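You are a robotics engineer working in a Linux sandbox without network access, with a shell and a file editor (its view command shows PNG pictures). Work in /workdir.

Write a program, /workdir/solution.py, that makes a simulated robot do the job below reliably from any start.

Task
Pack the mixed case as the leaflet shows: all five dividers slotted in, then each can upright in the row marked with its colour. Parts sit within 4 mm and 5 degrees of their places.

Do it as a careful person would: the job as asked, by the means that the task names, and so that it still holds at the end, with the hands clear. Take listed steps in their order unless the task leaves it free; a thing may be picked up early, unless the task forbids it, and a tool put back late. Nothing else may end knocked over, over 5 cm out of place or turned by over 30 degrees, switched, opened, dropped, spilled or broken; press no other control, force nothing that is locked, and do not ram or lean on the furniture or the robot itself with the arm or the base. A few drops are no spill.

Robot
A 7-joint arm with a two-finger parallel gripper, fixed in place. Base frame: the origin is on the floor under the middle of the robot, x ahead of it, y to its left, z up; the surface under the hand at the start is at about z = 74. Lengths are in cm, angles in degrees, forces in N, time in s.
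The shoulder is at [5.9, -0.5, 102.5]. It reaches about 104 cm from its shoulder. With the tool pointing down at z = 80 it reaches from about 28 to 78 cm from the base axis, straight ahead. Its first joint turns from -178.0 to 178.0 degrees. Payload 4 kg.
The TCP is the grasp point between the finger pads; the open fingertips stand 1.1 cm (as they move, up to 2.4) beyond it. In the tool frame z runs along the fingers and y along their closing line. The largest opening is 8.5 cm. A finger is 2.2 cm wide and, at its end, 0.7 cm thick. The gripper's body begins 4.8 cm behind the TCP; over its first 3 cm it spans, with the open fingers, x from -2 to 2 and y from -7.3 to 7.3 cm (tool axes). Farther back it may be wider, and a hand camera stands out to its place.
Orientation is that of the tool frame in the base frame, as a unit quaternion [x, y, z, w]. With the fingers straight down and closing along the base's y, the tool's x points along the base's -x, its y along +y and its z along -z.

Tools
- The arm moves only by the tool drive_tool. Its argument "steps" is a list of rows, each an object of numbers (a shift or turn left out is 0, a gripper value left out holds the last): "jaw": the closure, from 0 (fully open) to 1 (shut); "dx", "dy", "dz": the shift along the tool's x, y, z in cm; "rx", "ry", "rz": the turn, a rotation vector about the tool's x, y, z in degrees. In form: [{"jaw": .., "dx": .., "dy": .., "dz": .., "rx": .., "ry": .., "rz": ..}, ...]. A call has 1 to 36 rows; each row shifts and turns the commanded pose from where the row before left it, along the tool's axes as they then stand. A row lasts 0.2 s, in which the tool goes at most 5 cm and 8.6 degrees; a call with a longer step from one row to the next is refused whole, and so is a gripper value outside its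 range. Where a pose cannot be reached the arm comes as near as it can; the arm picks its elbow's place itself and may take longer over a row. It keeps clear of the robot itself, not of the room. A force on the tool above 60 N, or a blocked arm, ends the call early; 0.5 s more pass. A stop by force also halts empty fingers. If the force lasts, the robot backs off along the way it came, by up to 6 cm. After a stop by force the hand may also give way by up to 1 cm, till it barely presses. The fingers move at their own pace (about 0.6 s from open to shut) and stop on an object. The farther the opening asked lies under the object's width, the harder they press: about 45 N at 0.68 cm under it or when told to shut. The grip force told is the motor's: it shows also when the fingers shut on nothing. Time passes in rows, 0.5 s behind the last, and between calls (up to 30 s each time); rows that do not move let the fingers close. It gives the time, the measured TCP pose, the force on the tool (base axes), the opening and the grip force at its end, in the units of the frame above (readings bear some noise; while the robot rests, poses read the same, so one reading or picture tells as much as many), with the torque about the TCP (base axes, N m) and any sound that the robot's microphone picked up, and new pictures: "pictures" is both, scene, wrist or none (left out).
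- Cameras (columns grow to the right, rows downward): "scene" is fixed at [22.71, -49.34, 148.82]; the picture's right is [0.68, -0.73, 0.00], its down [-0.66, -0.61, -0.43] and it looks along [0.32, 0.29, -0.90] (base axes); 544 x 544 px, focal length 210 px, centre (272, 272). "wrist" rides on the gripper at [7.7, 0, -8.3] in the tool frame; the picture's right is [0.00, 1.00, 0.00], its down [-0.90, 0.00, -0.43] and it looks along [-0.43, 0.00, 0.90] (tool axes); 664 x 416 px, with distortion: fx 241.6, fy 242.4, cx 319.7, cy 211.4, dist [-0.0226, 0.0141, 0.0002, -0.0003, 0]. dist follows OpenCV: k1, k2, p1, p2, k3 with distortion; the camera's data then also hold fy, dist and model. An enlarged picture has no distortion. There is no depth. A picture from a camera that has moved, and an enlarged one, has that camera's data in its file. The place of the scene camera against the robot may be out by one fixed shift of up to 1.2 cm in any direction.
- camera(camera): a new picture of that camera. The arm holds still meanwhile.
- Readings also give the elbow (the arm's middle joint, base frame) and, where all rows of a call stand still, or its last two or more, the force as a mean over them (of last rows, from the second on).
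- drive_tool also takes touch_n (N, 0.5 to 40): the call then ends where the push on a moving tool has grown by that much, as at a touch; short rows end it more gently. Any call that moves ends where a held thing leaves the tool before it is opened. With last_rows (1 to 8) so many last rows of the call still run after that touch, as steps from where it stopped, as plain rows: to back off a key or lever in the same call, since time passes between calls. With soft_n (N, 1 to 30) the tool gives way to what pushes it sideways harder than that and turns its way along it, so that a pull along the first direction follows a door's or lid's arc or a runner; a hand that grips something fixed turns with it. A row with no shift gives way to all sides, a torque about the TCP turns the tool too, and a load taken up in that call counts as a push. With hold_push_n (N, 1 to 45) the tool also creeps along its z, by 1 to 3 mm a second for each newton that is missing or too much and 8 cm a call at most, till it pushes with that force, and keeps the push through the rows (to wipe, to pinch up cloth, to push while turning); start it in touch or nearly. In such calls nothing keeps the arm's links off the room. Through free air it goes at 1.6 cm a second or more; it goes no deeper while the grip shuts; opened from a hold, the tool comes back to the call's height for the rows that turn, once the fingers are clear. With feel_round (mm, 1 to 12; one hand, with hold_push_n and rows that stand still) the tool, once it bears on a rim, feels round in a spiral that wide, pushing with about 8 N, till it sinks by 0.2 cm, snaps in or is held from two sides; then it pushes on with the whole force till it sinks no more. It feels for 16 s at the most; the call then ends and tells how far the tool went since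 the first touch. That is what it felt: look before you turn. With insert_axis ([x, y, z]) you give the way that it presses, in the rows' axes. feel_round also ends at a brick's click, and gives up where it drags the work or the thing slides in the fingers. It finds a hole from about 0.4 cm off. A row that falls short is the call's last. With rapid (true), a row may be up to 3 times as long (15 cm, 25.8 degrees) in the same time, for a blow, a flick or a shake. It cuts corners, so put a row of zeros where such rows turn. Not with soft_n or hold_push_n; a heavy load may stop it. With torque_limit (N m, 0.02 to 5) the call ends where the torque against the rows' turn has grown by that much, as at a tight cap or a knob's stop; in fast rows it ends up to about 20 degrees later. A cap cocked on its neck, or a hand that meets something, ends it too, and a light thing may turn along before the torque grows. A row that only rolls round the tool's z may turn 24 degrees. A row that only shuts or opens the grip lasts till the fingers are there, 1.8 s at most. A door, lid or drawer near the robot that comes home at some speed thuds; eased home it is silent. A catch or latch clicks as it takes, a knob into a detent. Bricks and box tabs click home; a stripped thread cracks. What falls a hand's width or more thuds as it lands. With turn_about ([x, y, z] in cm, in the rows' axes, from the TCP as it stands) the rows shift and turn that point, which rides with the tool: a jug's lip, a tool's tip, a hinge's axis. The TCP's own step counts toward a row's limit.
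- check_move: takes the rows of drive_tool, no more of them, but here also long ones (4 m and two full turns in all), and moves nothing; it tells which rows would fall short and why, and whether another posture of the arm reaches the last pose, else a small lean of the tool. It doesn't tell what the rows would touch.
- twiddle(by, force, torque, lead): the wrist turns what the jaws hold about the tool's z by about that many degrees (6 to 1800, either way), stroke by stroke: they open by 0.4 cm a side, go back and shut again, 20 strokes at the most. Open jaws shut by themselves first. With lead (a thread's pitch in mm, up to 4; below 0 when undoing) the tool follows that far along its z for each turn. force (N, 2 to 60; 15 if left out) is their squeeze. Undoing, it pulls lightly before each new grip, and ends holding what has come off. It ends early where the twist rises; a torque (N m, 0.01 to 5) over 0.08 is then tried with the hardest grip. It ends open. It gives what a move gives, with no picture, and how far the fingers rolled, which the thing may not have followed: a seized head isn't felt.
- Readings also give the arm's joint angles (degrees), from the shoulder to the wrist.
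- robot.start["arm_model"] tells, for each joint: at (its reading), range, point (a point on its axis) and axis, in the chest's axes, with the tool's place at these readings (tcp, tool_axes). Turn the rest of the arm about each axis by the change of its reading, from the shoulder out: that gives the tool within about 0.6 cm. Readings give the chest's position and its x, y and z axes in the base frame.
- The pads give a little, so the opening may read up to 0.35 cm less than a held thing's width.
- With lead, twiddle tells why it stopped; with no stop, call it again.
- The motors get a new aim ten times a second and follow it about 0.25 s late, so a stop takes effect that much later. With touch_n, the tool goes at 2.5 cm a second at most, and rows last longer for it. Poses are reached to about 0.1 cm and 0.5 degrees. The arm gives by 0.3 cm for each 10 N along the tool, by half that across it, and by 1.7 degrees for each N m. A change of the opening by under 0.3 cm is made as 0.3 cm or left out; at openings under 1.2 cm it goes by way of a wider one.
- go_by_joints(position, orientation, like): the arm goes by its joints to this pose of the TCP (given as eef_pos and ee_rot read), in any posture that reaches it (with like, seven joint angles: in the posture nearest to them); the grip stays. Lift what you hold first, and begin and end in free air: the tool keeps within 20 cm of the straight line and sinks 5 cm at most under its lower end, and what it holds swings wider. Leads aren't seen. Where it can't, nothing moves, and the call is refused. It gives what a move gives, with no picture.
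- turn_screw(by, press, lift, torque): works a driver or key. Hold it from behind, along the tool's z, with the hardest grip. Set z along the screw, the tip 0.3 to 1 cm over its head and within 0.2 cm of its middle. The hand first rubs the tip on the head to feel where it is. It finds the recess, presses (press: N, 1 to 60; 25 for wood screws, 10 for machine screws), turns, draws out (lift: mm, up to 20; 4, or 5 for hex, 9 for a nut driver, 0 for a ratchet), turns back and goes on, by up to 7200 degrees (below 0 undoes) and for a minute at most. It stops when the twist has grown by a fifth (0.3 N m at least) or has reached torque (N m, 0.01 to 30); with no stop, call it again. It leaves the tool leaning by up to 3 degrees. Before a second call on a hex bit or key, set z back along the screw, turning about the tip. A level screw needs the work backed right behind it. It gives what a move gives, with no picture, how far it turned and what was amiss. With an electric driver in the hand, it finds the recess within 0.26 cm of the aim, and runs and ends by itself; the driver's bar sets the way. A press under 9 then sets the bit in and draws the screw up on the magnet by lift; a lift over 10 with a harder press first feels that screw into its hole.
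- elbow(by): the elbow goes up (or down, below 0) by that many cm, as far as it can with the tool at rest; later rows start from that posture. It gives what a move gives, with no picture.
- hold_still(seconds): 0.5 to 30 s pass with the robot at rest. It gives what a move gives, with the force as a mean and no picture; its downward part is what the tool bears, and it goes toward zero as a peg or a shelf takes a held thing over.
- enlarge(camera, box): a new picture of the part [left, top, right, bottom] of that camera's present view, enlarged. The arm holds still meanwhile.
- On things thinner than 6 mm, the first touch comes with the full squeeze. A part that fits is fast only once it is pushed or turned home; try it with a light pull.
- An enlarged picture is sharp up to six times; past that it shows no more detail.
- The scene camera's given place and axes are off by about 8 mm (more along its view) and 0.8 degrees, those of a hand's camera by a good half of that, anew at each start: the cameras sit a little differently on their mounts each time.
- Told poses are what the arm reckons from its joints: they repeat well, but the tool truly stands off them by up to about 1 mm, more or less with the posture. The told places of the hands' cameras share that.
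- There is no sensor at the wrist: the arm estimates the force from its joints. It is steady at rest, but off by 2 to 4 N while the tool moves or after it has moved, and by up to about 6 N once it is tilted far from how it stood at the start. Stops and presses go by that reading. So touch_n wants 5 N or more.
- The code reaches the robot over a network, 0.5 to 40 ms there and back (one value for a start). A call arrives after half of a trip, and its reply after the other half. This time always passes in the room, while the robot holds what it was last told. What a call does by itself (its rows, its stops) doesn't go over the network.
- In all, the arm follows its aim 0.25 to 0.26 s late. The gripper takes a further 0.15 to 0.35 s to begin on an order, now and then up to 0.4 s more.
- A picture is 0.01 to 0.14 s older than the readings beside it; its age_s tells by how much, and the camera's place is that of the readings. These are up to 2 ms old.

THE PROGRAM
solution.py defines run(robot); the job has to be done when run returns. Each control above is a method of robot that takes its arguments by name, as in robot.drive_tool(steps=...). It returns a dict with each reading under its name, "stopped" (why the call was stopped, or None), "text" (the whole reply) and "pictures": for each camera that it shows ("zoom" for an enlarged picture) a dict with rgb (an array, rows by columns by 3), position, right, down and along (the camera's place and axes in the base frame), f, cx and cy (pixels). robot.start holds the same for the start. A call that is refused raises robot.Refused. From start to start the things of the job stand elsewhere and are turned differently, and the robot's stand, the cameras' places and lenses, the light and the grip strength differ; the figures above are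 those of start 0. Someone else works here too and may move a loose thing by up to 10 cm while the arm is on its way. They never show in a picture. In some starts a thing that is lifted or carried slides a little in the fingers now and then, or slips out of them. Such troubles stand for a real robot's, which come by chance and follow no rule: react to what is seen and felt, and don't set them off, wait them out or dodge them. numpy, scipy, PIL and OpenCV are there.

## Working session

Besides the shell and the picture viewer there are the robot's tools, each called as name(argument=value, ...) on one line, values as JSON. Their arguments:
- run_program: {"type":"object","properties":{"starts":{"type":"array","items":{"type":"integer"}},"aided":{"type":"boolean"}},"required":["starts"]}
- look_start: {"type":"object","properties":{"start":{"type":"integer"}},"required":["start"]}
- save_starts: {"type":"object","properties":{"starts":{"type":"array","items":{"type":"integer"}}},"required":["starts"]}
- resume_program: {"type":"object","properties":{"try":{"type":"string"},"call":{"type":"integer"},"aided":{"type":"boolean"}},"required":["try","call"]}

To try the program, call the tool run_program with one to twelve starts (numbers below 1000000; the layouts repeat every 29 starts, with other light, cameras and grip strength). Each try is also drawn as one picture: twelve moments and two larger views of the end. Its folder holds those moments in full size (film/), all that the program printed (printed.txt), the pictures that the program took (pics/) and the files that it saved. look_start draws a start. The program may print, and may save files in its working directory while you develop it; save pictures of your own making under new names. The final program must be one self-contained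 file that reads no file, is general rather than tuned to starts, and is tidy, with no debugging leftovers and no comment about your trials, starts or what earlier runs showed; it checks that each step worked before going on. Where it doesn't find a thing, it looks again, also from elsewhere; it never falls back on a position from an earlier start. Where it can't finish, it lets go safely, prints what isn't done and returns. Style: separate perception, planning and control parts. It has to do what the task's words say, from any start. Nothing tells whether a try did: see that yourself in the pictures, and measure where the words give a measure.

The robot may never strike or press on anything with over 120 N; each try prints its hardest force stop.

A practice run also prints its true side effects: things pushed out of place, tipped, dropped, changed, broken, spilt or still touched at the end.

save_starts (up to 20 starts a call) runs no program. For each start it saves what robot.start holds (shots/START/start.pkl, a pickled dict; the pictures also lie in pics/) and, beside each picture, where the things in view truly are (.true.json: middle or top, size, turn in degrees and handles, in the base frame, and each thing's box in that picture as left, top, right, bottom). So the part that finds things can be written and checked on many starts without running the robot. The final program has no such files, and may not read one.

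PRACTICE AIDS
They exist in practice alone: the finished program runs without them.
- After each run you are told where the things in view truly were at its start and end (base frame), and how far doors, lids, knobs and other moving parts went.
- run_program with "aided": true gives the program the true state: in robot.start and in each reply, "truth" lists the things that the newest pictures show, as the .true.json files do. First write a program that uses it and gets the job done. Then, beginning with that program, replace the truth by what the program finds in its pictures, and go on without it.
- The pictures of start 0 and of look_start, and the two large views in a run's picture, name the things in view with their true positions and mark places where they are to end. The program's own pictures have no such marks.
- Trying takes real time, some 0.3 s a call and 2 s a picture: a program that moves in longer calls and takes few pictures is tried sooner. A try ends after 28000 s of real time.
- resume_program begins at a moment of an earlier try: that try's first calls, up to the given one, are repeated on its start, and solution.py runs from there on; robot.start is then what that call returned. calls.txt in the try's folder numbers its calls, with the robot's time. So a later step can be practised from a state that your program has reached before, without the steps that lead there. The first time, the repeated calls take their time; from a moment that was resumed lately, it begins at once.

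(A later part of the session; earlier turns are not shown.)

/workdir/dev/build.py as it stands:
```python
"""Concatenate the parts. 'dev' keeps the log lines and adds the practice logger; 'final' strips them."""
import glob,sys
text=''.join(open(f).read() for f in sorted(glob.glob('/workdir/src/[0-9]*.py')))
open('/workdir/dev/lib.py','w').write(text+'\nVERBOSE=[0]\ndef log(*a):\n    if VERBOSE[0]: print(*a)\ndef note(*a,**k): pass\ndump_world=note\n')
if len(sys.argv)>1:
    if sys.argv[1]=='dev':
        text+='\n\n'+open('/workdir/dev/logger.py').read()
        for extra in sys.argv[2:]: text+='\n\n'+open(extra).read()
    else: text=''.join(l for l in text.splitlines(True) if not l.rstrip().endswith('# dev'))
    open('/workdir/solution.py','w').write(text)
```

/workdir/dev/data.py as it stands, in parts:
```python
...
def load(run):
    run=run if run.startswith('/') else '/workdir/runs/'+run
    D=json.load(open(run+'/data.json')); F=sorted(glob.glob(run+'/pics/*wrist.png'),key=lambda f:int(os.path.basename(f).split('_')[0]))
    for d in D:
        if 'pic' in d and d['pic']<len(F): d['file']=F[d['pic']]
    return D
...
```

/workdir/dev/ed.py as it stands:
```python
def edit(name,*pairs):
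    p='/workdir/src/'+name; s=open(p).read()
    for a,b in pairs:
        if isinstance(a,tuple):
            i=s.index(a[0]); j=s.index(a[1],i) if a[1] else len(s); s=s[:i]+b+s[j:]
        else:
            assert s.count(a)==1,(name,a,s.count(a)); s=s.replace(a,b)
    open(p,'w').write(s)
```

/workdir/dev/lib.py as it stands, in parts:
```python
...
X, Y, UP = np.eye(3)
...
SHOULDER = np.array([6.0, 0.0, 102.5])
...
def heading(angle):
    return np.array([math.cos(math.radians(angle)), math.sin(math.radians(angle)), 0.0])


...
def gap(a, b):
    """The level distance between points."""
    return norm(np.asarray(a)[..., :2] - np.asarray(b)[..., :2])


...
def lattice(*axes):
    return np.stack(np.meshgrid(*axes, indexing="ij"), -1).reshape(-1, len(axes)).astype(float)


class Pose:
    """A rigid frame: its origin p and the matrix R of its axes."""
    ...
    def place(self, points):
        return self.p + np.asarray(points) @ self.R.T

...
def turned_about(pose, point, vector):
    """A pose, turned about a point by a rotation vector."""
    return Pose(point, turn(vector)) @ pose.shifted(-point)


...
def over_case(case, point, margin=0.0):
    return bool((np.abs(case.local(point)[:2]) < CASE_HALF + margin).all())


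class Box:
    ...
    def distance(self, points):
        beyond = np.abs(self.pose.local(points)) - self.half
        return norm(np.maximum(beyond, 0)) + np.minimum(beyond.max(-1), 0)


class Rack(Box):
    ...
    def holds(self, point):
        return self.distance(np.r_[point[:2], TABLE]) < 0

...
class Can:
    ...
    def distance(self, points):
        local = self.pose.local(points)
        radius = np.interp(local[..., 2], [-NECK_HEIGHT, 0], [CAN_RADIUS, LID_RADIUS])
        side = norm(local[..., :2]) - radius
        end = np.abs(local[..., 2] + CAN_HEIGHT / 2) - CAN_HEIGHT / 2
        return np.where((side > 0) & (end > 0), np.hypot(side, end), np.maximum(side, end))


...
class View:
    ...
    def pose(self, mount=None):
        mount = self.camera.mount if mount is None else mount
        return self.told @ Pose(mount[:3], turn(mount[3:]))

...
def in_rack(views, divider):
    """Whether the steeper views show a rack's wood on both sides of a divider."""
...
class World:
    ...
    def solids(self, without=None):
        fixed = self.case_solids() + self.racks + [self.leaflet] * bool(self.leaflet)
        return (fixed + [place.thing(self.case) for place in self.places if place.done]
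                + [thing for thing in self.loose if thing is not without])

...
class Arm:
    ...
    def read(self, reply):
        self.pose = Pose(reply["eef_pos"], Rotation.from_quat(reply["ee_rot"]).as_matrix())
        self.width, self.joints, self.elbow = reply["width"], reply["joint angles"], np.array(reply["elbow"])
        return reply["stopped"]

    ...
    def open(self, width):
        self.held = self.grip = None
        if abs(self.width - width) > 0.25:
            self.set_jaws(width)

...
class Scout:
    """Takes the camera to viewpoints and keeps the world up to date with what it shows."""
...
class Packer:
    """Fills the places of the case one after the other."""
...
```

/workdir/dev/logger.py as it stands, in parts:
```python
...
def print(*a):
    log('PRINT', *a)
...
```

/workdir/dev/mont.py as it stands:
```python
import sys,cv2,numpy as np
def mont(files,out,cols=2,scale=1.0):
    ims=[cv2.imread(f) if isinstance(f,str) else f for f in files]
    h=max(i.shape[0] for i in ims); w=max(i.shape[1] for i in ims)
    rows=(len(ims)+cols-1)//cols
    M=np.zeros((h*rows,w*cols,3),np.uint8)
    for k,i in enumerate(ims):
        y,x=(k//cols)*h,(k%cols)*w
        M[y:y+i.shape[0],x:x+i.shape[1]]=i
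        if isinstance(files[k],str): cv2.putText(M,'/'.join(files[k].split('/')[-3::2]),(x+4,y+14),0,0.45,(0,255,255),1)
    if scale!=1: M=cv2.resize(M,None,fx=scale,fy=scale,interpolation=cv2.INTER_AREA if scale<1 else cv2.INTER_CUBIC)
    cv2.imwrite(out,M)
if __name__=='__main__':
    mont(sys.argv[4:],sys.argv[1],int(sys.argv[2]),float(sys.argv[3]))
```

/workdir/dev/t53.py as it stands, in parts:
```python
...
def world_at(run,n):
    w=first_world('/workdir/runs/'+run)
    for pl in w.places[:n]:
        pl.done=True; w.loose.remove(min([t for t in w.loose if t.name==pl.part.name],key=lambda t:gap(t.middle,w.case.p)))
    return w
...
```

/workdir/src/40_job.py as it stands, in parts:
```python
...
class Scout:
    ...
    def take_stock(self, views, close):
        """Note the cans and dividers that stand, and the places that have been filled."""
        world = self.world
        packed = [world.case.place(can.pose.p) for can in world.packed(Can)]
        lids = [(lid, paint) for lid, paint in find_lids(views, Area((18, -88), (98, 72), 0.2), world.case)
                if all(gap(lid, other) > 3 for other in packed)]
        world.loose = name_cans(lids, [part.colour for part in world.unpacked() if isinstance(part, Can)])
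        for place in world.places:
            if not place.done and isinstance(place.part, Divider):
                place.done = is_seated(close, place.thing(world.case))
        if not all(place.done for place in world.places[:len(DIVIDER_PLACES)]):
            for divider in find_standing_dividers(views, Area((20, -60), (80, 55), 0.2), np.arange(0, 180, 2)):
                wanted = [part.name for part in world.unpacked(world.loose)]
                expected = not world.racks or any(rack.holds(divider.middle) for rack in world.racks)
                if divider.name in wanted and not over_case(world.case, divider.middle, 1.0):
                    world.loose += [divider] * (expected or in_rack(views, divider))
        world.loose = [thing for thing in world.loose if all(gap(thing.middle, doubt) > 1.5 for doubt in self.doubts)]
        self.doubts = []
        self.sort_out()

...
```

```bash
cd /workdir/dev; cat > hook_move.py <<'EOF'
# ---- practice only: beliefs are shifted, as if a thing had been moved ----
import random as _random
CAP[:] = [1500, 2100]
_M = {}
def _shift(world, things, r, least=2.0):
    others = [s for s in world.solids() if s not in things and not (things[0] is None and (s.materials == ('shade',) or s.materials == () or over_case(world.case, s.pose.p)))]
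    for _ in range(300):
        about = world.case.p if things[0] is None else things[0].pose.p
        M = Pose(r.uniform(least, 10) * heading(r.uniform(0, 360))) @ turned_about(Pose(), about * [1, 1, 0], r.uniform(-8, 8) * UP)
        pts = np.vstack([(M @ world.case).place(lattice(np.linspace(-15, 15, 16), np.linspace(-11, 11, 12), [76])) if t is None else
                         (M @ t.pose).place(t.outline if not isinstance(t, Rack) else lattice(np.linspace(-1, 1, 8), np.linspace(-1, 1, 6), [0.5]) * t.half) for t in things])
        if pts[:, 0].min() > 24 and min(s.distance(pts).min() for s in others) > 0.8:
            return M
def _event(packer, kind, place, thing=None):
    world, r = packer.world, _M['r']
    if kind == 'case':
        M = _shift(world, [None], r)
        if M: world.case = M @ world.case
    else:
        if isinstance(place.part, Divider) and kind != 'other':
            d = thing or [t for t in world.loose if t.name == place.part.name][0]
            rack = [k for k in world.racks if k.holds(d.middle)][0]
            things = [rack] + [t for t in world.loose if isinstance(t, Divider) and rack.holds(t.middle)]
        elif kind == 'other':
            things = [r.choice([t for t in world.loose if isinstance(t, Can)])]
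        else:
            things = [thing or max([t for t in world.loose if t.name == place.part.name], key=lambda t: gap(t.middle, SHOULDER))]
        M = _shift(world, things, r)
        for t in things if M else []:
            t.pose = M @ t.pose
            if isinstance(t, Divider): t.middle = t.pose.p
    log('MOVED', kind, place.part.name, M and (M.place([45, 0, 0]) - [45, 0, 0]))
_fill, _mc, _md = Packer.fill, Scout.measure_can, Scout.measure_divider
def _hooked_fill(self, place):
    if not _M:
        p = self.arm.robot.start['eef_pos']; r = _M['r'] = _random.Random(int(abs(p[0] * 100 + p[1] * 7700)) + SEED)
        _M['plan'] = {k: r.choice(['case', 'case', 'target', 'late', 'late', 'other']) for k in r.sample(range(5), 2) + r.sample(range(5, 5 + CANS), 2)}
    k = self.world.places.index(place)
    if k >= 5 + CANS: raise SystemError('cans done')
    kind = _M['plan'].pop(k, None); _M['late'] = (self, place) if kind == 'late' else None
    if kind and kind != 'late': _event(self, kind, place)
    return _fill(self, place)
def _late(thing):
    if _M.get('late'): _event(_M['late'][0], 'late', _M['late'][1], thing); _M['late'] = None
def _hooked_mc(self, can): _mc(self, can); _late(can)
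def _hooked_md(self, divider): found = _md(self, divider); _late(found); return found
Packer.fill, Scout.measure_can, Scout.measure_divider = _hooked_fill, _hooked_mc, _hooked_md
EOF
echo "SEED, CANS = 1, 4" > /tmp/cfg2.py; cd ..; python3 dev/build.py dev /tmp/cfg2.py dev/hook_move.py; cat dev/logger.py | head -70; cd dev; python3 - <<'EOF'
from t53 import *
src=open('hook_move.py').read(); CAP=[0,0]; SEED,CANS=1,4
exec(src)
import types
_M['r']=_random.Random(1)
log=print
for run in ('024_start87','024_start90'):
  for kind,k in (('case',0),('case',6),('target',0),('target',3),('target',6),('other',1)):
    w=world_at(run,k); _event(types.SimpleNamespace(world=w),kind,w.places[k])
EOF
```

```text
# ---- practice logging (not part of the final program) ----
import json as _json, time as _time, traceback as _tb, sys as _sys
np.set_printoptions(suppress=True, linewidth=250, precision=2)
_DATA = []; _N = [0]; _PICS = [0]; _LAST = {}
_print = print
def log(*a):
    with open('log.txt', 'a') as f: _print(f'{_N[0]:3d}', *a, file=f)
def print(*a):
    log('PRINT', *a)
def _plain(v):
    if isinstance(v, Pose): return dict(p=v.p.tolist(), R=v.R.tolist())
    if isinstance(v, np.ndarray): return v.tolist()
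    if isinstance(v, np.generic): return v.item()
    return str(v)
def note(tag, **k): _DATA.append(dict(note=tag, n=_N[0], **k))
HOOKS = []; CAP = [1800, 2400]; _T0 = _time.time()
class _Spy:
    def __init__(s, robot): s.r = robot; s.start = robot.start; s.Refused = robot.Refused; s.keep('start', robot.start)
    def keep(s, call, r):
        for k in ('t', 'eef_pos', 'ee_rot', 'width', 'force', 'ft_torque', 'gripper_force', 'joint angles'):
            if k in r: _LAST[k] = r[k]
        f = _sys._getframe(2); names = []
        while f and len(names) < 7: names.append(f.f_code.co_name); f = f.f_back
        d = dict(n=_N[0], call=call, by=names, stopped=r.get('stopped'), **_LAST)
        if 'wrist' in (r.get('pictures') or {}): d['pic'] = _PICS[0]; _PICS[0] += 1; d['truth'] = r.get('truth')
        if 'sound' in r.get('text', '') or 'thud' in r.get('text', ''): log('SOUND', [l for l in r['text'].splitlines() if 'sound' in l or 'thud' in l])
        _DATA.append(d)
    def __getattr__(s, name):
        def call(**k):
            if _N[0] > CAP[0] or _time.time() - _T0 > CAP[1]: raise SystemError('practice cap reached')
            for h in HOOKS: k = h(s, name, k) or k
            r = getattr(s.r, name)(**k); _N[0] += 1; s.keep(name, r); return r
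        return call
_run = run
def run(robot):
    t0 = _time.process_time()
    try: _run(_Spy(robot))
    except SystemError as e: log('STOP', e)
    except Exception: log(_tb.format_exc()); _print(_tb.format_exc()[-300:])
    finally:
        log('END', _LAST.get('t'), 'cpu', round(_time.process_time() - t0), 'pics', _PICS[0])
        _json.dump(_DATA, open('data.json', 'w'), default=_plain)
def dump_world(tag, w, camera, **k):
    note(tag, case=w.case, leaflet=w.leaflet and w.leaflet.pose, racks=[(r.pose, r.count) for r in w.racks],
         loose=[(t.name, t.pose) for t in w.loose], places=[(p.part.name, p.part.pose, p.done) for p in w.places],
         footprints=w.footprints, mount=camera.mount, gains=camera.gains, **k)
MOVED case long divider [ 0.96 -2.6   0.  ]
MOVED case orange can [-3.88  0.12  0.  ]
MOVED target long divider [ 0.95 -1.95  0.  ]
MOVED target short divider [8.63 0.12 0.  ]
MOVED target orange can [6.59 6.84 0.  ]
MOVED other long divider [1.64 0.04 0.  ]
MOVED case long divider [5.83 0.73 0.  ]
MOVED case orange can [0.83 3.74 0.  ]
MOVED target long divider [5.52 0.2  0.  ]
MOVED target short divider [-4.39  3.9   0.  ]
MOVED target orange can [ 0.23 -6.01  0.  ]
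MOVED other long divider [-6.08 -2.16  0.  ]
```

run_program(starts=[88,97,98,99,100,101,102,103,104,105], aided=true)

```text
start 88: the program ran to its end; ended at 887 s after 450 calls; force stops 0; side effects: none; picture: runs/025_start88/film.png
truly, at the start (base frame, cm): can case middle [50.1, -6.1, 77.9], turned -172.0 degrees; long divider middle [49.7, 16.2, 78.3], turned -14.0 degrees; long divider middle [48.9, 12.9, 78.3], turned -14.0 degrees; short divider middle [45.5, -22.5, 78.3], turned -1.0 degrees; short divider middle [45.4, -25.9, 78.3], turned -1.0 degrees; short divider middle [45.4, -29.3, 78.3], turned -1.0 degrees; pale ale can middle [34.2, 40.8, 81.8], turned -102.0 degrees; pale ale can middle [44.2, 42.7, 81.8], turned 125.0 degrees; pale ale can middle [58.4, 43.7, 81.8], turned 39.0 degrees; lager can middle [34.9, 30.3, 81.8], turned -117.0 degrees; lager can middle [50.3, 31.5, 81.8], turned -84.0 degrees; lager can middle [71.6, 25.6, 81.8], turned 155.0 degrees; red ale can middle [32.5, -45.0, 81.8], turned 21.0 degrees; red ale can middle [45.8, -37.0, 81.8], turned -112.0 degrees; red ale can middle [67.4, -35.8, 81.8], turned 4.0 degrees; stout can middle [34.7, -56.2, 81.8], turned 164.0 degrees
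truly, at the end (base frame, cm): can case middle [50.2, -6.6, 77.9], turned -174.0 degrees; long divider middle [49.9, -3.0, 77.9], turned 6.0 degrees; long divider middle [50.6, -10.2, 77.9], turned 6.0 degrees; short divider middle [50.3, -6.6, 77.9], turned -84.0 degrees; short divider middle [43.1, -7.3, 77.9], turned -84.0 degrees; short divider middle [57.4, -5.9, 77.9], turned -84.0 degrees; pale ale can middle [60.3, 1.6, 82.2], turned -156.0 degrees; pale ale can middle [61.0, -5.5, 82.2], turned 12.0 degrees; pale ale can middle [61.8, -12.8, 82.2], turned 51.0 degrees; lager can middle [34.9, 30.3, 81.8], turned -117.0 degrees; lager can middle [50.3, 31.5, 81.8], turned -84.0 degrees; lager can middle [54.6, -13.5, 82.2], turned 161.0 degrees; red ale can middle [32.5, -45.0, 81.8], turned 21.0 degrees; red ale can middle [45.8, -37.0, 81.8], turned -112.0 degrees; red ale can middle [67.4, -35.8, 81.8], turned 4.0 degrees; stout can middle [34.7, -56.2, 81.8], turned 164.0 degrees

start 97: the program ran to its end; ended at 681 s after 337 calls; force stops 0; side effects: none; picture: runs/025_start97/film.png
truly, at the start (base frame, cm): can case middle [41.0, -2.3, 77.9], turned -89.0 degrees; long divider middle [48.5, 20.7, 78.3], turned -2.0 degrees; long divider middle [48.3, 17.3, 78.3], turned -2.0 degrees; short divider middle [42.1, -22.2, 78.3], turned -4.0 degrees; short divider middle [41.9, -25.6, 78.3], turned -4.0 degrees; short divider middle [41.6, -29.0, 78.3], turned -4.0 degrees; pale ale can middle [29.6, 46.9, 81.8], turned -10.0 degrees; pale ale can middle [47.0, 41.4, 81.8], turned -35.0 degrees; pale ale can middle [70.8, 38.7, 81.8], turned -92.0 degrees; lager can middle [28.6, 31.3, 81.8], turned -48.0 degrees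; lager can middle [39.7, 29.3, 81.8], turned -107.0 degrees; lager can middle [60.7, 29.1, 81.8], turned -109.0 degrees; red ale can middle [29.5, -37.0, 81.8], turned 98.0 degrees; red ale can middle [41.1, -37.6, 81.8], turned -151.0 degrees; red ale can middle [58.9, -26.6, 81.8], turned 4.0 degrees; stout can middle [30.1, -52.4, 81.8], turned -79.0 degrees
truly, at the end (base frame, cm): can case middle [40.8, -2.3, 77.9], turned -89.0 degrees; long divider middle [37.2, -2.4, 77.9], turned -89.0 degrees; long divider middle [44.4, -2.3, 77.9], turned -89.0 degrees; short divider middle [40.8, -2.3, 77.9], turned 1.0 degrees; short divider middle [41.0, -9.5, 77.9], turned 1.0 degrees; short divider middle [40.7, 4.8, 77.9], turned 1.0 degrees; pale ale can middle [47.7, 8.7, 82.2], turned -9.0 degrees; pale ale can middle [40.5, 8.5, 82.2], turned -34.0 degrees; pale ale can middle [33.3, 8.4, 82.2], turned -31.0 degrees; lager can middle [28.6, 31.3, 81.8], turned -48.0 degrees; lager can middle [39.7, 29.3, 81.8], turned -107.0 degrees; lager can middle [33.5, 1.1, 82.2], turned -107.0 degrees; red ale can middle [29.5, -37.0, 81.8], turned 98.0 degrees; red ale can middle [41.1, -37.6, 81.8], turned -151.0 degrees; red ale can middle [58.9, -26.6, 81.8], turned 4.0 degrees; stout can middle [30.1, -52.4, 81.8], turned -79.0 degrees

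start 98: the program ran to its end; ended at 709 s after 364 calls; force stops 0; side effects: none; picture: runs/025_start98/film.png
truly, at the start (base frame, cm): can case middle [54.8, 0.0, 77.9], turned 0.0 degrees; long divider middle [57.4, 18.6, 78.3], turned -1.0 degrees; long divider middle [57.3, 15.2, 78.3], turned -1.0 degrees; short divider middle [51.6, -23.2, 78.3], turned -25.0 degrees; short divider middle [50.2, -26.3, 78.3], turned -25.0 degrees; short divider middle [48.8, -29.4, 78.3], turned -25.0 degrees; pale ale can middle [43.7, 44.7, 81.8], turned -87.0 degrees; pale ale can middle [54.9, 41.9, 81.8], turned -153.0 degrees; pale ale can middle [68.1, 44.0, 81.8], turned -80.0 degrees; lager can middle [39.7, 34.6, 81.8], turned -132.0 degrees; lager can middle [50.6, 30.6, 81.8], turned -110.0 degrees; lager can middle [68.7, 29.0, 81.8], turned 131.0 degrees; red ale can middle [41.2, -40.9, 81.8], turned -149.0 degrees; red ale can middle [59.0, -43.1, 81.8], turned 26.0 degrees; red ale can middle [68.4, -22.4, 81.8], turned -116.0 degrees; stout can middle [38.7, -52.1, 81.8], turned -103.0 degrees
truly, at the end (base frame, cm): can case middle [54.2, -0.2, 77.9], turned 1.0 degrees; long divider middle [54.2, 3.4, 77.9], turned 1.0 degrees; long divider middle [54.2, -3.8, 77.9], turned 1.0 degrees; short divider middle [54.2, -0.2, 77.9], turned -90.0 degrees; short divider middle [46.9, -0.3, 77.9], turned -89.0 degrees; short divider middle [61.4, -0.1, 77.9], turned -89.0 degrees; pale ale can middle [43.4, -7.5, 82.2], turned -87.0 degrees; pale ale can middle [43.3, -0.3, 82.2], turned -180.0 degrees; pale ale can middle [43.2, 7.0, 82.2], turned -158.0 degrees; lager can middle [39.7, 34.6, 81.8], turned -132.0 degrees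; lager can middle [50.6, 30.6, 81.8], turned -110.0 degrees; lager can middle [50.5, -7.3, 82.2], turned 102.0 degrees; red ale can middle [41.2, -40.9, 81.8], turned -149.0 degrees; red ale can middle [59.0, -43.1, 81.8], turned 26.0 degrees; red ale can middle [68.4, -22.4, 81.8], turned -116.0 degrees; stout can middle [38.7, -52.1, 81.8], turned -103.0 degrees

start 99: the program ran to its end; ended at 665 s after 333 calls; force stops 0; side effects: none; picture: runs/025_start99/film.png
truly, at the start (base frame, cm): can case middle [46.0, -1.1, 77.9], turned 92.0 degrees; long divider middle [50.5, 21.9, 78.3], turned 0.0 degrees; long divider middle [50.5, 18.5, 78.3], turned 0.0 degrees; short divider middle [52.2, -22.6, 78.3], turned 2.0 degrees; short divider middle [52.4, -26.0, 78.3], turned 2.0 degrees; short divider middle [52.5, -29.4, 78.3], turned 2.0 degrees; pale ale can middle [48.8, 51.8, 81.8], turned 174.0 degrees; pale ale can middle [42.0, 42.3, 81.8], turned -16.0 degrees; pale ale can middle [61.4, 42.2, 81.8], turned 48.0 degrees; lager can middle [39.2, 31.9, 81.8], turned -122.0 degrees; lager can middle [51.8, 29.8, 81.8], turned -95.0 degrees; lager can middle [67.6, 27.5, 81.8], turned -85.0 degrees; red ale can middle [44.9, -37.3, 81.8], turned -88.0 degrees; red ale can middle [72.7, -33.7, 81.8], turned 124.0 degrees; red ale can middle [68.9, -9.5, 81.8], turned -30.0 degrees; stout can middle [38.3, -51.2, 81.8], turned 150.0 degrees
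truly, at the end (base frame, cm): can case middle [46.0, -1.3, 77.9], turned 92.0 degrees; long divider middle [42.5, -1.4, 77.9], turned -88.0 degrees; long divider middle [49.6, -1.2, 77.9], turned -88.0 degrees; short divider middle [46.1, -1.3, 77.9], turned 2.0 degrees; short divider middle [46.3, -8.5, 77.9], turned 2.0 degrees; short divider middle [45.7, 5.8, 77.9], turned 2.0 degrees; pale ale can middle [46.3, -12.2, 82.2], turned 176.0 degrees; pale ale can middle [39.3, -12.5, 82.2], turned -14.0 degrees; pale ale can middle [53.5, -12.0, 82.2], turned 51.0 degrees; lager can middle [39.2, 31.9, 81.8], turned -122.0 degrees; lager can middle [51.8, 29.8, 81.8], turned -95.0 degrees; lager can middle [39.0, -5.1, 82.2], turned -83.0 degrees; red ale can middle [44.9, -37.3, 81.8], turned -88.0 degrees; red ale can middle [72.7, -33.7, 81.8], turned 124.0 degrees; red ale can middle [68.9, -9.5, 81.8], turned -30.0 degrees; stout can middle [38.3, -51.2, 81.8], turned 150.0 degrees

start 100: the program ran to its end; ended at 86 s after 56 calls; force stops 0; side effects: none; picture: runs/025_start100/film.png
truly, at the start (base frame, cm): can case middle [52.9, -11.2, 77.9], turned -179.0 degrees; long divider middle [53.5, 11.7, 78.3], turned -5.0 degrees; long divider middle [53.2, 8.4, 78.3], turned -5.0 degrees; short divider middle [52.4, -32.5, 78.3], turned -2.0 degrees; short divider middle [52.3, -35.9, 78.3], turned -2.0 degrees; short divider middle [52.1, -39.3, 78.3], turned -2.0 degrees; pale ale can middle [38.8, 42.3, 81.8], turned -70.0 degrees; pale ale can middle [75.9, 22.1, 81.8], turned 95.0 degrees; pale ale can middle [59.5, 38.0, 81.8], turned 98.0 degrees; lager can middle [39.1, 19.2, 81.8], turned 102.0 degrees;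 lager can middle [48.2, 22.6, 81.8], turned -95.0 degrees; lager can middle [62.4, 21.6, 81.8], turned -100.0 degrees; red ale can middle [41.4, -48.2, 81.8], turned -97.0 degrees; red ale can middle [69.6, -30.4, 81.8], turned 107.0 degrees; red ale can middle [33.8, -35.9, 81.8], turned -70.0 degrees; stout can middle [42.0, -59.4, 81.8], turned 166.0 degrees
truly, at the end (base frame, cm): can case middle [52.9, -11.2, 77.9], turned -179.0 degrees; long divider middle [53.5, 11.7, 78.3], turned -5.0 degrees; long divider middle [53.2, 8.4, 78.3], turned -5.0 degrees; short divider middle [52.4, -32.5, 78.3], turned -2.0 degrees; short divider middle [52.3, -35.9, 78.3], turned -2.0 degrees; short divider middle [52.1, -39.3, 78.3], turned -2.0 degrees; pale ale can middle [38.8, 42.3, 81.8], turned -70.0 degrees; pale ale can middle [75.9, 22.1, 81.8], turned 95.0 degrees; pale ale can middle [59.5, 38.0, 81.8], turned 98.0 degrees; lager can middle [39.1, 19.2, 81.8], turned 102.0 degrees; lager can middle [48.2, 22.6, 81.8], turned -95.0 degrees; lager can middle [62.4, 21.6, 81.8], turned -100.0 degrees; red ale can middle [41.4, -48.2, 81.8], turned -97.0 degrees; red ale can middle [69.6, -30.4, 81.8], turned 107.0 degrees; red ale can middle [33.8, -35.9, 81.8], turned -70.0 degrees; stout can middle [42.0, -59.4, 81.8], turned 166.0 degrees
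views, close)
    ~~~~~~~~~~~~~~~^^^^^^^^^^^^^^
  File "solution.py", line 1996, in take_stock
    world.loose += [divider] * (expected or in_rack(views, divider))
                   ~~~~~~~~~~^~~~~~~~~~~~~~~~~~~~~~~~~~~~~~~~~~~~~~~
TypeError: can't multiply sequence by non-int of type 'numpy.bool'

start 101: the program ran to its end; ended at 703 s after 353 calls; force stops 0; side effects: none; picture: runs/025_start101/film.png
truly, at the start (base frame, cm): can case middle [39.6, -16.6, 77.9], turned -97.0 degrees; long divider middle [45.4, 8.1, 78.3], turned -3.0 degrees; long divider middle [45.2, 4.7, 78.3], turned -3.0 degrees; short divider middle [41.6, -37.0, 78.3], turned 2.0 degrees; short divider middle [41.7, -40.4, 78.3], turned 2.0 degrees; short divider middle [41.8, -43.8, 78.3], turned 2.0 degrees; pale ale can middle [28.9, 31.5, 81.8], turned 157.0 degrees; pale ale can middle [39.5, 27.2, 81.8], turned -50.0 degrees; pale ale can middle [59.2, 16.9, 81.8], turned 7.0 degrees; lager can middle [28.8, 15.3, 81.8], turned -126.0 degrees; lager can middle [40.0, 16.0, 81.8], turned -92.0 degrees; lager can middle [58.6, -12.1, 81.8], turned 109.0 degrees; red ale can middle [29.1, -52.6, 81.8], turned 156.0 degrees; red ale can middle [44.1, -54.6, 81.8], turned -120.0 degrees; red ale can middle [59.1, -23.8, 81.8], turned -49.0 degrees; stout can middle [28.3, -75.6, 81.8], turned -99.0 degrees
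truly, at the end (base frame, cm): can case middle [38.7, -15.5, 77.9], turned -100.0 degrees; long divider middle [35.1, -14.9, 77.9], turned 80.0 degrees; long divider middle [42.3, -16.2, 77.9], turned 80.0 degrees; short divider middle [38.7, -15.5, 77.9], turned -10.0 degrees; short divider middle [37.4, -22.6, 77.9], turned -10.0 degrees; short divider middle [40.0, -8.5, 77.9], turned 170.0 degrees; pale ale can middle [47.6, -6.1, 82.2], turned 84.0 degrees; pale ale can middle [40.6, -4.9, 82.2], turned -61.0 degrees; pale ale can middle [33.7, -3.9, 82.2], turned 17.0 degrees; lager can middle [28.8, 15.3, 81.8], turned -126.0 degrees; lager can middle [40.0, 16.0, 81.8], turned -92.0 degrees; lager can middle [32.3, -10.6, 82.2], turned 132.0 degrees; red ale can middle [29.1, -52.6, 81.8], turned 156.0 degrees; red ale can middle [44.1, -54.6, 81.8], turned -120.0 degrees; red ale can middle [59.1, -23.8, 81.8], turned -49.0 degrees; stout can middle [28.3, -75.6, 81.8], turned -99.0 degrees

start 102: the program ran to its end; ended at 649 s after 328 calls; force stops 0; side effects: none; picture: runs/025_start102/film.png
truly, at the start (base frame, cm): can case middle [49.1, -12.4, 77.9], turned -178.0 degrees; long divider middle [42.7, 7.7, 78.3], turned 3.0 degrees; long divider middle [42.9, 4.3, 78.3], turned 3.0 degrees; short divider middle [45.9, -30.9, 78.3], turned -6.0 degrees; short divider middle [45.6, -34.3, 78.3], turned -6.0 degrees; short divider middle [45.2, -37.7, 78.3], turned -6.0 degrees; pale ale can middle [38.7, 34.4, 81.8], turned 134.0 degrees; pale ale can middle [53.2, 31.5, 81.8], turned 50.0 degrees; pale ale can middle [61.5, 20.4, 81.8], turned 142.0 degrees; lager can middle [34.5, 19.9, 81.8], turned -130.0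 degrees; lager can middle [48.6, 19.7, 81.8], turned -118.0 degrees; lager can middle [65.1, 6.3, 81.8], turned 8.0 degrees; red ale can middle [30.1, -46.8, 81.8], turned 112.0 degrees; red ale can middle [42.1, -50.4, 81.8], turned 148.0 degrees; red ale can middle [64.5, -41.2, 81.8], turned 24.0 degrees; stout can middle [42.8, -69.4, 81.8], turned 30.0 degrees
truly, at the end (base frame, cm): can case middle [49.1, -12.1, 77.9], turned -178.0 degrees; long divider middle [49.0, -8.5, 77.9], turned 2.0 degrees; long divider middle [49.3, -15.7, 77.9], turned 2.0 degrees; short divider middle [49.1, -12.1, 77.9], turned -88.0 degrees; short divider middle [41.9, -12.4, 77.9], turned -88.0 degrees; short divider middle [56.3, -11.8, 77.9], turned -88.0 degrees; pale ale can middle [59.5, -4.5, 82.2], turned 91.0 degrees; pale ale can middle [59.8, -11.6, 82.2], turned -7.0 degrees; pale ale can middle [60.2, -18.9, 82.2], turned 113.0 degrees; lager can middle [34.5, 19.9, 81.8], turned -130.0 degrees; lager can middle [48.6, 19.7, 81.8], turned -118.0 degrees; lager can middle [52.8, -19.1, 82.2], turned -20.0 degrees; red ale can middle [30.1, -46.8, 81.8], turned 112.0 degrees; red ale can middle [42.1, -50.4, 81.8], turned 148.0 degrees; red ale can middle [64.5, -41.2, 81.8], turned 24.0 degrees; stout can middle [42.8, -69.4, 81.8], turned 30.0 degrees

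start 103: the program ran to its end; ended at 1646 s after 1051 calls; force stops 0; side effects: none; picture: runs/025_start103/film.png
truly, at the start (base frame, cm): can case middle [35.0, -12.1, 77.9], turned -87.0 degrees; long divider middle [38.4, 11.7, 78.3], turned 0.0 degrees; long divider middle [38.4, 8.3, 78.3], turned 0.0 degrees; short divider middle [44.9, -33.0, 78.3], turned 2.0 degrees; short divider middle [45.0, -36.4, 78.3], turned 2.0 degrees; short divider middle [45.1, -39.8, 78.3], turned 2.0 degrees; pale ale can middle [40.0, 41.1, 81.8], turned -153.0 degrees; pale ale can middle [39.2, 29.4, 81.8], turned 104.0 degrees; pale ale can middle [57.1, 31.1, 81.8], turned 81.0 degrees; lager can middle [29.8, 19.8, 81.8], turned -85.0 degrees; lager can middle [58.2, -7.6, 81.8], turned 23.0 degrees; lager can middle [52.9, 19.5, 81.8], turned -109.0 degrees; red ale can middle [27.9, -48.3, 81.8], turned -58.0 degrees; red ale can middle [28.5, -66.6, 81.8], turned -92.0 degrees; red ale can middle [54.4, -69.6, 81.8], turned 166.0 degrees; stout can middle [39.4, -49.3, 81.8], turned 29.0 degrees
truly, at the end (base frame, cm): can case middle [26.6, -32.0, 77.9], turned -64.0 degrees; long divider middle [39.8, 11.3, 78.3], turned 0.0 degrees; long divider middle [34.7, -11.3, 74.1], turned -12.0 degrees; short divider middle [45.6, -41.2, 78.3], turned 24.0 degrees; short divider middle [47.0, -44.3, 78.3], turned 24.0 degrees; short divider middle [48.3, -47.5, 78.3], turned 23.0 degrees; pale ale can middle [40.0, 41.1, 81.8], turned -153.0 degrees; pale ale can middle [39.2, 29.4, 81.8], turned 104.0 degrees; pale ale can middle [57.1, 31.1, 81.8], turned 81.0 degrees; lager can middle [29.8, 19.8, 81.8], turned -85.0 degrees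; lager can middle [58.2, -7.6, 81.8], turned 23.0 degrees; lager can middle [52.9, 19.5, 81.8], turned -109.0 degrees; red ale can middle [27.8, -51.3, 81.8], turned -68.0 degrees; red ale can middle [28.5, -66.6, 81.8], turned -92.0 degrees; red ale can middle [54.4, -69.6, 81.8], turned 166.0 degrees; stout can middle [40.7, -54.5, 81.8], turned 27.0 degrees

start 104: the program ran to its end; ended at 261 s after 143 calls; force stops 0; side effects: none; picture: runs/025_start104/film.png
truly, at the start (base frame, cm): can case middle [41.1, -6.7, 77.9], turned -94.0 degrees; long divider middle [40.5, 16.9, 78.3], turned 0.0 degrees; long divider middle [40.5, 13.5, 78.3], turned 0.0 degrees; short divider middle [37.9, -28.5, 78.3], turned 2.0 degrees; short divider middle [38.0, -31.9, 78.3], turned 2.0 degrees; short divider middle [38.1, -35.3, 78.3], turned 2.0 degrees; pale ale can middle [26.3, 48.9, 81.8], turned 63.0 degrees; pale ale can middle [42.9, 37.0, 81.8], turned -10.0 degrees; pale ale can middle [55.6, 47.0, 81.8], turned 56.0 degrees; lager can middle [28.9, 32.7, 81.8], turned -65.0 degrees; lager can middle [45.7, 24.7, 81.8], turned -122.0 degrees; lager can middle [58.2, 26.6, 81.8], turned 29.0 degrees; red ale can middle [33.3, -45.6, 81.8], turned -79.0 degrees; red ale can middle [58.4, -44.3, 81.8], turned 7.0 degrees; red ale can middle [47.6, -44.4, 81.8], turned -128.0 degrees; stout can middle [40.0, -60.0, 81.8], turned 56.0 degrees
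truly, at the end (base frame, cm): can case middle [41.1, -6.8, 77.9], turned -94.0 degrees; long divider middle [37.5, -6.6, 77.9], turned 86.0 degrees; long divider middle [44.7, -7.1, 77.9], turned 86.0 degrees; short divider middle [37.9, -28.5, 78.3], turned 2.0 degrees; short divider middle [38.0, -31.9, 78.3], turned 2.0 degrees; short divider middle [38.1, -35.3, 78.3], turned 2.0 degrees; pale ale can middle [26.3, 48.9, 81.8], turned 63.0 degrees; pale ale can middle [42.9, 37.0, 81.8], turned -10.0 degrees; pale ale can middle [55.6, 47.0, 81.8], turned 56.0 degrees; lager can middle [28.9, 32.7, 81.8], turned -65.0 degrees; lager can middle [45.7, 24.7, 81.8], turned -122.0 degrees; lager can middle [58.2, 26.6, 81.8], turned 29.0 degrees; red ale can middle [33.3, -45.6, 81.8], turned -79.0 degrees; red ale can middle [58.4, -44.3, 81.8], turned 7.0 degrees; red ale can middle [47.6, -44.4, 81.8], turned -128.0 degrees; stout can middle [40.0, -60.0, 81.8], turned 56.0 degrees
views, close)
    ~~~~~~~~~~~~~~~^^^^^^^^^^^^^^
  File "solution.py", line 1996, in take_stock
    world.loose += [divider] * (expected or in_rack(views, divider))
                   ~~~~~~~~~~^~~~~~~~~~~~~~~~~~~~~~~~~~~~~~~~~~~~~~~
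TypeError: can't multiply sequence by non-int of type 'numpy.bool'

start 105: the program ran to its end; ended at 129 s after 77 calls; force stops 0; side effects: none; picture: runs/025_start105/film.png
truly, at the start (base frame, cm): can case middle [49.5, -2.0, 77.9], turned -90.0 degrees; long divider middle [51.9, 20.9, 78.3], turned 0.0 degrees; long divider middle [51.9, 17.5, 78.3], turned 0.0 degrees; short divider middle [48.0, -22.2, 78.3], turned -3.0 degrees; short divider middle [47.8, -25.6, 78.3], turned -3.0 degrees; short divider middle [47.7, -29.0, 78.3], turned -3.0 degrees; pale ale can middle [39.0, 38.7, 81.8], turned 80.0 degrees; pale ale can middle [65.6, 39.1, 81.8], turned 160.0 degrees; pale ale can middle [66.2, 27.5, 81.8], turned -102.0 degrees; lager can middle [49.5, 44.7, 81.8], turned 158.0 degrees; lager can middle [53.4, 31.4, 81.8], turned -143.0 degrees; lager can middle [69.9, -0.6, 81.8], turned -149.0 degrees; red ale can middle [40.1, -38.3, 81.8], turned -95.0 degrees; red ale can middle [55.7, -41.3, 81.8], turned -159.0 degrees; red ale can middle [65.9, -10.7, 81.8], turned -89.0 degrees; stout can middle [43.4, -50.9, 81.8], turned 165.0 degrees
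truly, at the end (base frame, cm): can case middle [49.5, -1.7, 77.9], turned -90.0 degrees; long divider middle [52.1, 21.1, 78.3], turned -3.0 degrees; long divider middle [53.0, 6.2, 82.9], turned -90.0 degrees; short divider middle [48.0, -22.2, 78.3], turned -3.0 degrees; short divider middle [47.8, -25.6, 78.3], turned -3.0 degrees; short divider middle [47.7, -29.0, 78.3], turned -3.0 degrees; pale ale can middle [39.0, 38.7, 81.8], turned 80.0 degrees; pale ale can middle [65.6, 39.1, 81.8], turned 160.0 degrees; pale ale can middle [66.2, 27.5, 81.8], turned -102.0 degrees; lager can middle [49.5, 44.7, 81.8], turned 158.0 degrees; lager can middle [53.4, 31.4, 81.8], turned -143.0 degrees; lager can middle [69.9, -0.6, 81.8], turned -149.0 degrees; red ale can middle [40.1, -38.3, 81.8], turned -95.0 degrees; red ale can middle [55.7, -41.3, 81.8], turned -159.0 degrees; red ale can middle [65.9, -10.7, 81.8], turned -89.0 degrees; stout can middle [43.4, -50.9, 81.8], turned 165.0 degrees
views, close)
    ~~~~~~~~~~~~~~~^^^^^^^^^^^^^^
  File "solution.py", line 1996, in take_stock
    world.loose += [divider] * (expected or in_rack(views, divider))
                   ~~~~~~~~~~^~~~~~~~~~~~~~~~~~~~~~~~~~~~~~~~~~~~~~~
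TypeError: can't multiply sequence by non-int of type 'numpy.bool'
```

```bash
cd /workdir/dev; cat > tmp_e.py <<'EOF'
from ed import edit
edit('40_job.py',
('''                expected = not world.racks or any(rack.holds(divider.middle) for rack in world.racks)
                if divider.name in wanted and not over_case(world.case, divider.middle, 1.0):
                    world.loose += [divider] * (expected or in_rack(views, divider))
''','''                racked = any(rack.holds(divider.middle) for rack in world.racks) or in_rack(views, divider)
                if divider.name in wanted and not over_case(world.case, divider.middle, 1.0):
                    if racked or not world.racks:
                        world.loose.append(divider)
'''))
EOF
python3 tmp_e.py; for s in 88 97 98 99 100 101 102 104 105; do echo == $s; grep -E "MOVED|PRINT|STOP|RIGHT|SOUND" ../runs/025_start$s/log.txt | cut -c1-110 | sed 's/PRINT Looking again/LA/'; done
```

```text
== 88
 26 MOVED case long divider [ 2.09 -1.14  0.  ]
 39 LA: the case is no longer where it was.
 99 MOVED other long divider [-1.45  7.31  0.  ]
110 LA: the long divider slipped out of the fingers.
198 LA: the short divider slipped out of the fingers.
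275 MOVED case orange can [-2.3  0.4  0. ]
283 LA: the case is no longer where it was.
340 LA: the orange can does not go in.
389 MOVED target orange can [ 5.41 -1.04  0.  ]
391 LA: the orange can is not where it was seen.
450 STOP cans done
== 97
 26 MOVED other long divider [-0.72  5.58  0.  ]
101 MOVED case short divider [ 8.4  -2.61  0.  ]
113 LA: the case is no longer where it was.
201 MOVED case orange can [ 5.67 -2.96  0.  ]
209 LA: the case is no longer where it was.
257 MOVED target orange can [ 6.36 -1.86  0.  ]
260 LA: the orange can is not where it was seen.
337 STOP cans done
== 98
 75 MOVED other short divider [ 7.09 -1.23  0.  ]
 99 MOVED case short divider [-0.35 -3.76  0.  ]
112 LA: the case is no longer where it was.
217 MOVED late orange can [-5.72 -0.34  0.  ]
220 LA: the orange can is not where it was seen.
253 LA: the orange can slipped out of the fingers.
318 MOVED late blue can [-2.1  -5.09  0.  ]
321 LA: the blue can is not where it was seen.
364 STOP cans done
== 99
 55 MOVED late long divider [-7.49 -0.22  0.  ]
 61 LA: the long divider is not where it was seen.
138 MOVED case short divider [-7.65  1.58  0.  ]
150 LA: the case is no longer where it was.
271 MOVED other orange can [-1.68  7.69  0.  ]
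290 MOVED case blue can [-1.9   1.68  0.  ]
292 LA: the blue can is not where it was seen.
333 STOP cans done
== 100
 26 MOVED target long divider [ 4.22 -5.22  0.  ]
 30 LA: the long divider is not where it was seen.
== 101
 51 MOVED case long divider [-3.25 -1.24  0.  ]
 64 LA: the case is no longer where it was.
172 MOVED case short divider [2.17 1.6  0.  ]
185 LA: the case is no longer where it was.
283 MOVED other orange can [-3.67 -8.52  0.  ]
298 MOVED case blue can [-1.13  2.85  0.  ]
306 LA: the case is no longer where it was.
353 STOP cans done
== 102
 26 MOVED case long divider [ 0.56 -1.41  0.  ]
 38 LA: the case is no longer where it was.
145 MOVED other short divider [0.01 5.7  0.  ]
211 MOVED case orange can [3.94 0.23 0.  ]
213 LA: a blue can is no longer where it was.
271 MOVED case blue can [-2.08 -3.61  0.  ]
279 LA: the case is no longer where it was.
328 STOP cans done
== 104
 30 MOVED late long divider [ 2.76 -1.2   0.  ]
 36 LA: the long divider is not where it was seen.
113 MOVED target short divider [ 4.09 -2.58  0.  ]
117 LA: the short divider is not where it was seen.
== 105
 30 MOVED late long divider [7.39 0.02 0.  ]
 51 LA: the long divider does not sit in its place.
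```

```bash
cd /workdir/dev; grep -v "   at \|seated?" ../runs/025_start103/log.txt | sed 's/np.float64//g; s/array//g' | cut -c1-190 | head -90
```

```text
 16   case [ 34.94 -12.1 ] 92.95 found [101. 311.] of [107. 345.] lids 0
 16   case [34.65 -5.82] 92.82 found [ 19. 273.] of [ 78. 374.] lids 0
 16   case [34.48 -3.27] 92.95 found [ 12. 246.] of [ 85. 376.] lids 0
 16   case [ 35.29 -19.  ] 92.84 found [ 38. 234.] of [116. 310.] lids 0
 16   case [34.32  0.04] 92.94 found [  4. 210.] of [ 91. 376.] lids 0
 26   case [ 34.9  -12.18] 92.84 found [278. 857.] of [286. 900.] lids 0
 26 survey [ 34.9  -12.18] 92.84 [ 0.24 -0.29  0.22 -0.4   0.07  0.12] [ 77.91 -10.98  86.86] [0, 0, 0, 0, 0] strays [] missing []
 26 FILL long divider [ 0.  -3.6]
 30 MOVED late long divider [ 2.75 -0.57  0.  ]
 30  pick carry long divider [41.42  7.87 78.3 ] grip [0.   0.   2.94] 0.3 2.0 False 0.0 tool (([ 0., -0.,  0.]), -2.4265977859578776) -> [ 38.5 -12.   77.9] [0. 0. 1.] (([ 0., -0.,  0.]), -
 36    grip 0.28
 39   case in place 0.33
 43  SEAT 2.96
 51   case [ 34.84 -12.19] 92.82 found [ 65. 222.] of [ 66. 228.] lids 0
 51 PRINT Looking again: the long divider does not sit in its place.
 67   case [ 34.87 -12.17] 92.77 found [ 90. 300.] of [110. 351.] lids 0
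 77   case [ 34.89 -12.16] 92.86 found [268. 853.] of [291. 900.] lids 0
 77  search long divider [((0.18), ([35.7 , -8.65, 79.7 ])), ((0.13), ([35.44, -3.58, 80.65])), ((0.03), ([35.55, 44.56, 93.11])), ((0.03), ([ 27.56, -55.9 ,  80.44])), ((0.02), ([40.57, 32.
 85   ends [0.13, 0.11]
 85  examine long divider 0.35 [37.1  -9.04 80.54] yaw 93 tilt 56 4
 94   ends [0.11, 0.14]
 94  examine long divider 0.3 [36.81 -9.24 80.76] yaw -87 tilt 53 4
110  search long divider [((0.26), ([38.3 , -8.9 , 81.98])), ((0.13), ([35.57, -4.03, 78.1 ])), ((0.03), ([58.48, 29.49, 91.47])), ((0.03), ([ 51.14, -51.34,  83.38])), ((0.02), ([36.4 , 44.
119   ends [0.44, 0.09]
119  examine long divider 0.52 [38.4  -9.07 82.27] yaw -87 tilt 17 4
119 survey [ 34.89 -12.16] 92.86 [ 0.24 -0.29  0.22 -0.4   0.07  0.12] [ 77.91 -10.98  86.86] [0, 0, 0, 0, 0] strays [('long divider', ([38.4 , -9.07, 82.27]))] missing []
119 RIGHT long divider [38.4  -9.07 82.27]
123   rack 0.84 [-0.01 -0.12 -0.  ] 0.21
123  pick carry long divider [38.4  -9.07 82.27] grip [0.63 0.   3.65] 0.3 2.4 False 0.0 tool (([32.32,  0.62, -0.  ]), -87.26376174847121) -> [41.41  7.76 78.3 ] [0. 0. 1.] (([ 0.58, 14.99,
128    grip 0.28
132  PROBE 0 2.07 -0.06
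133  PROBE 0.13 1.9 0.12
134  PROBE -0.13 1.77 -0.11
135  PROBE 0.26 1.77 0.3
136  PROBE -0.26 1.77 -0.28
137  PROBE 0.39 1.77 0.43
138  PROBE -0.39 1.76 -0.51
139  PROBE 0.52 1.77 0.62
140  PROBE -0.52 1.76 -0.59
141  PROBE 0.65 1.76 0.69
142  PROBE -0.65 1.77 -0.69
143  PROBE 0.78 1.78 0.82
144  PROBE -0.78 1.75 -0.78
145  PROBE 0.06 1.77 0.14
146  PROBE -0.06 1.76 -0.15
147  PROBE 0.2 1.75 0.26
148  PROBE -0.2 1.75 -0.25
149  PROBE 0.32 1.77 0.39
150  PROBE -0.32 1.75 -0.39
151  PROBE 0.46 1.76 0.53
152  PROBE -0.46 1.77 -0.48
153  PROBE 0.58 1.76 0.66
154  PROBE -0.58 1.75 -0.66
155  PROBE 0.72 1.74 0.76
156  PROBE -0.72 1.74 -0.78
157  PROBE 0 1.75 0.07
159  SEAT 2.3
162 FILL long divider [ 0.  -3.6]
167 PRINT Looking again: the long divider is not where it was seen.
183   case [ 34.86 -12.15] 92.77 found [106. 301.] of [108. 351.] lids 0
193   case [ 34.88 -12.17] 92.84 found [282. 857.] of [292. 903.] lids 0
193  search long divider [((0.3), ([41.3 ,  6.64, 76.78])), ((0.04), ([38.  , 41.9 , 91.68])), ((0.03), ([ 27.34, -55.35,  79.51])), ((0.02), ([40.86, 32.63, 90.87])), ((0.01), ([69.3 , 32.1
201   ends [0.45, 0.03]
201  examine long divider 0.55 [41.37  6.76 76.94] yaw 177 tilt 90 4
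201 survey [ 34.88 -12.17] 92.84 [ 0.24 -0.29  0.22 -0.4   0.07  0.12] [ 77.91 -10.98  86.86] [0, 0, 0, 0, 0] strays [('long divider', ([41.37,  6.76, 76.94]))] missing []
201 RIGHT long divider [41.37  6.76 76.94]
201  pick push long divider [41.37  6.76 76.94] grip [16.52 -1.36 -0.  ] 1.5 1.5 False 1.85 tool (([ 0.66, 14.99, -0.  ]), -92.50350253784012) -> [45.37  6.58 76.94] [-0. -1. -0.] (([ 0.66, 
212 RIGHT long divider [45.37  6.58 76.94]
221   ends [0.49, 0.06]
221  examine long divider 0.63 [46.98  6.77 76.86] yaw 179 tilt 89 4
221  pick push long divider [46.98  6.77 76.86] grip [17.35 -0.78 -0.62] 1.5 1.5 False 1.13 tool (([-14.99,   0.39,   0.  ]), -91.49139264890263) -> [50.98  6.67 76.86] [ 0.19 -0.98  0.01] (
230 RIGHT long divider [50.98  6.67 76.86]
239   ends [0.03, 0.49]
239  examine long divider 0.64 [51.75  6.32 76.13] yaw -2 tilt 89 4
239  pick carry long divider [51.75  6.32 76.13] grip [3.6  1.49 0.  ] 7.0 8.5 True 2.89 tool (([-0.53,  8.07,  0.  ]), -2.0439645699846505) -> [ 34.88 -12.17  81.95] [0. 1. 0.] (([ 0., -0.,
245    grip 6.96
248  SEAT -1.19
251 RIGHT long divider [ 34.88 -12.17  81.95]
260   ends [0.47, 0.03]
260  examine long divider 0.81 [ 34.63 -11.36  74.13] yaw -12 tilt 90 4
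260 RIGHT long divider [ 34.63 -11.36  74.13]
260 FILL long divider [ 0.  -3.6]
264 PRINT Looking again: no part that is left can be moved.
280   case [ 35.74 -11.51] 93.09 found [ 1. 25.] of [110. 349.] lids 0
280   case [ 24.27 -27.47] 115.62 found [  6. 161.] of [110. 287.] lids 0
280   case [36.41 -3.49] 88.67 found [23. 42.] of [ 89. 378.] lids 0
280   case [36.32  3.29] 89.68 found [10. 45.] of [106. 384.] lids 0
280   case [ 38.99 -27.49] 107.08 found [37.  7.] of [130. 248.] lids 0
280   case [ 34.37 -24.38] 77.71 found [22. 21.] of [116. 365.] lids 0
296   case [ 35.55 -11.67] 92.18 found [ 2. 39.] of [237. 840.] lids 0
```

```bash
cd /workdir/dev; grep -E "^ ?(24[0-9]|25[01]) " ../runs/025_start103/log.txt | cut -c1-150; cat > t65.py <<'EOF'
"""Do things ever move by themselves? Compare the truth of consecutive pictures."""
from data import *
for r in sorted(glob.glob('/workdir/runs/02[034]_*')):
    D=load(r); first={}; out=set()
    P=[d for d in D if d.get('truth')]
    start=[t for d in P[:13] for t in d['truth']]
    for d in P[1:]:
        case=[t for t in d['truth'] if 'case' in t['name']]
        for t in d['truth']:
            if 'can' in t['name'] and 'case' not in t['name'] and abs(t['centre'][2]-81.8)<0.15:
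                same=[s for s in start if s['name']==t['name']]
                k=min(same,key=lambda s:gap(s['centre'],t['centre']),default=None)
                if k and gap(k['centre'],t['centre'])>1.0: out.add((t['name'],tuple(np.round(t['centre'][:2])),round(float(gap(k['centre'],t['centre'])))))
    early=[(t['name'],t['centre']) for d in P[1:13] for t in d['truth'] if any(s['name']==t['name'] for s in P[0]['truth']) and 0.6<min(gap(s['centre'],t['centre']) for s in P[0]['truth'] if s['name']==t['name'])<3]
    print(r[14:],[(a,[int(x) for x in b],c) for a,b,c in out],early[:1])
EOF
python3 t65.py | grep -v "\[\] \[\]"
```

```text
241    at [56.78  6.38 86.04] err [-0.    0.09  0.03] 0.3 w 8.5 
242    at [56.36  6.25 83.11] err [-0.   -0.01  0.07] 0.5 w 8.5 
243    at [55.3   6.15 75.39] err [-0.01 -0.04 -0.19] 0.3 w 8.5 
244    at [55.32  6.15 75.62] err [-0.01 -0.   -0.  ] 0.0 w 8.5 
245    grip 6.96
246    at [55.27  6.29 84.88] err [-0.09  0.11 -0.15] 0.5 w 6.96 
247    at [ 38.31 -11.83  88.9 ] err [-0.17  0.16 -0.08] 1.3 w 7.0 
248    at [ 38.62 -12.11  82.25] err [ 0.14 -0.12  0.01] 0.8 w 7.0 
248  SEAT -1.19
250    at [ 38.63 -12.04  87.23] err [-0.08  0.03 -0.01] 0.1 w 8.08 
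251    at [ 38.54 -12.03  91.31] err [-0.04 -0.    0.08] 0.2 w 8.08 
251 RIGHT long divider [ 34.88 -12.17  81.95]
020_start29 [('red ale can', [66, -45], 8)] []
020_start34 [('lager can', [60, 35], 7), ('lager can', [57, 38], 10)] []
020_start36 [('red ale can', [69, -35], 8)] []
020_start43 [('stout can', [28, -68], 8)] []
020_start44 [('stout can', [43, -60], 9), ('stout can', [36, -48], 22)] []
023_start68 [('pale ale can', [50, 28], 13)] []
023_start72 [('stout can', [28, -68], 8)] []
023_start73 [('stout can', [44, -60], 9)] []
023_start74 [('red ale can', [40, -62], 13)] []
024_start74 [('red ale can', [40, -62], 13)] []
024_start88 [('red ale can', [46, -39], 2)] []
024_start95 [('pale ale can', [59, 30], 7)] []
```

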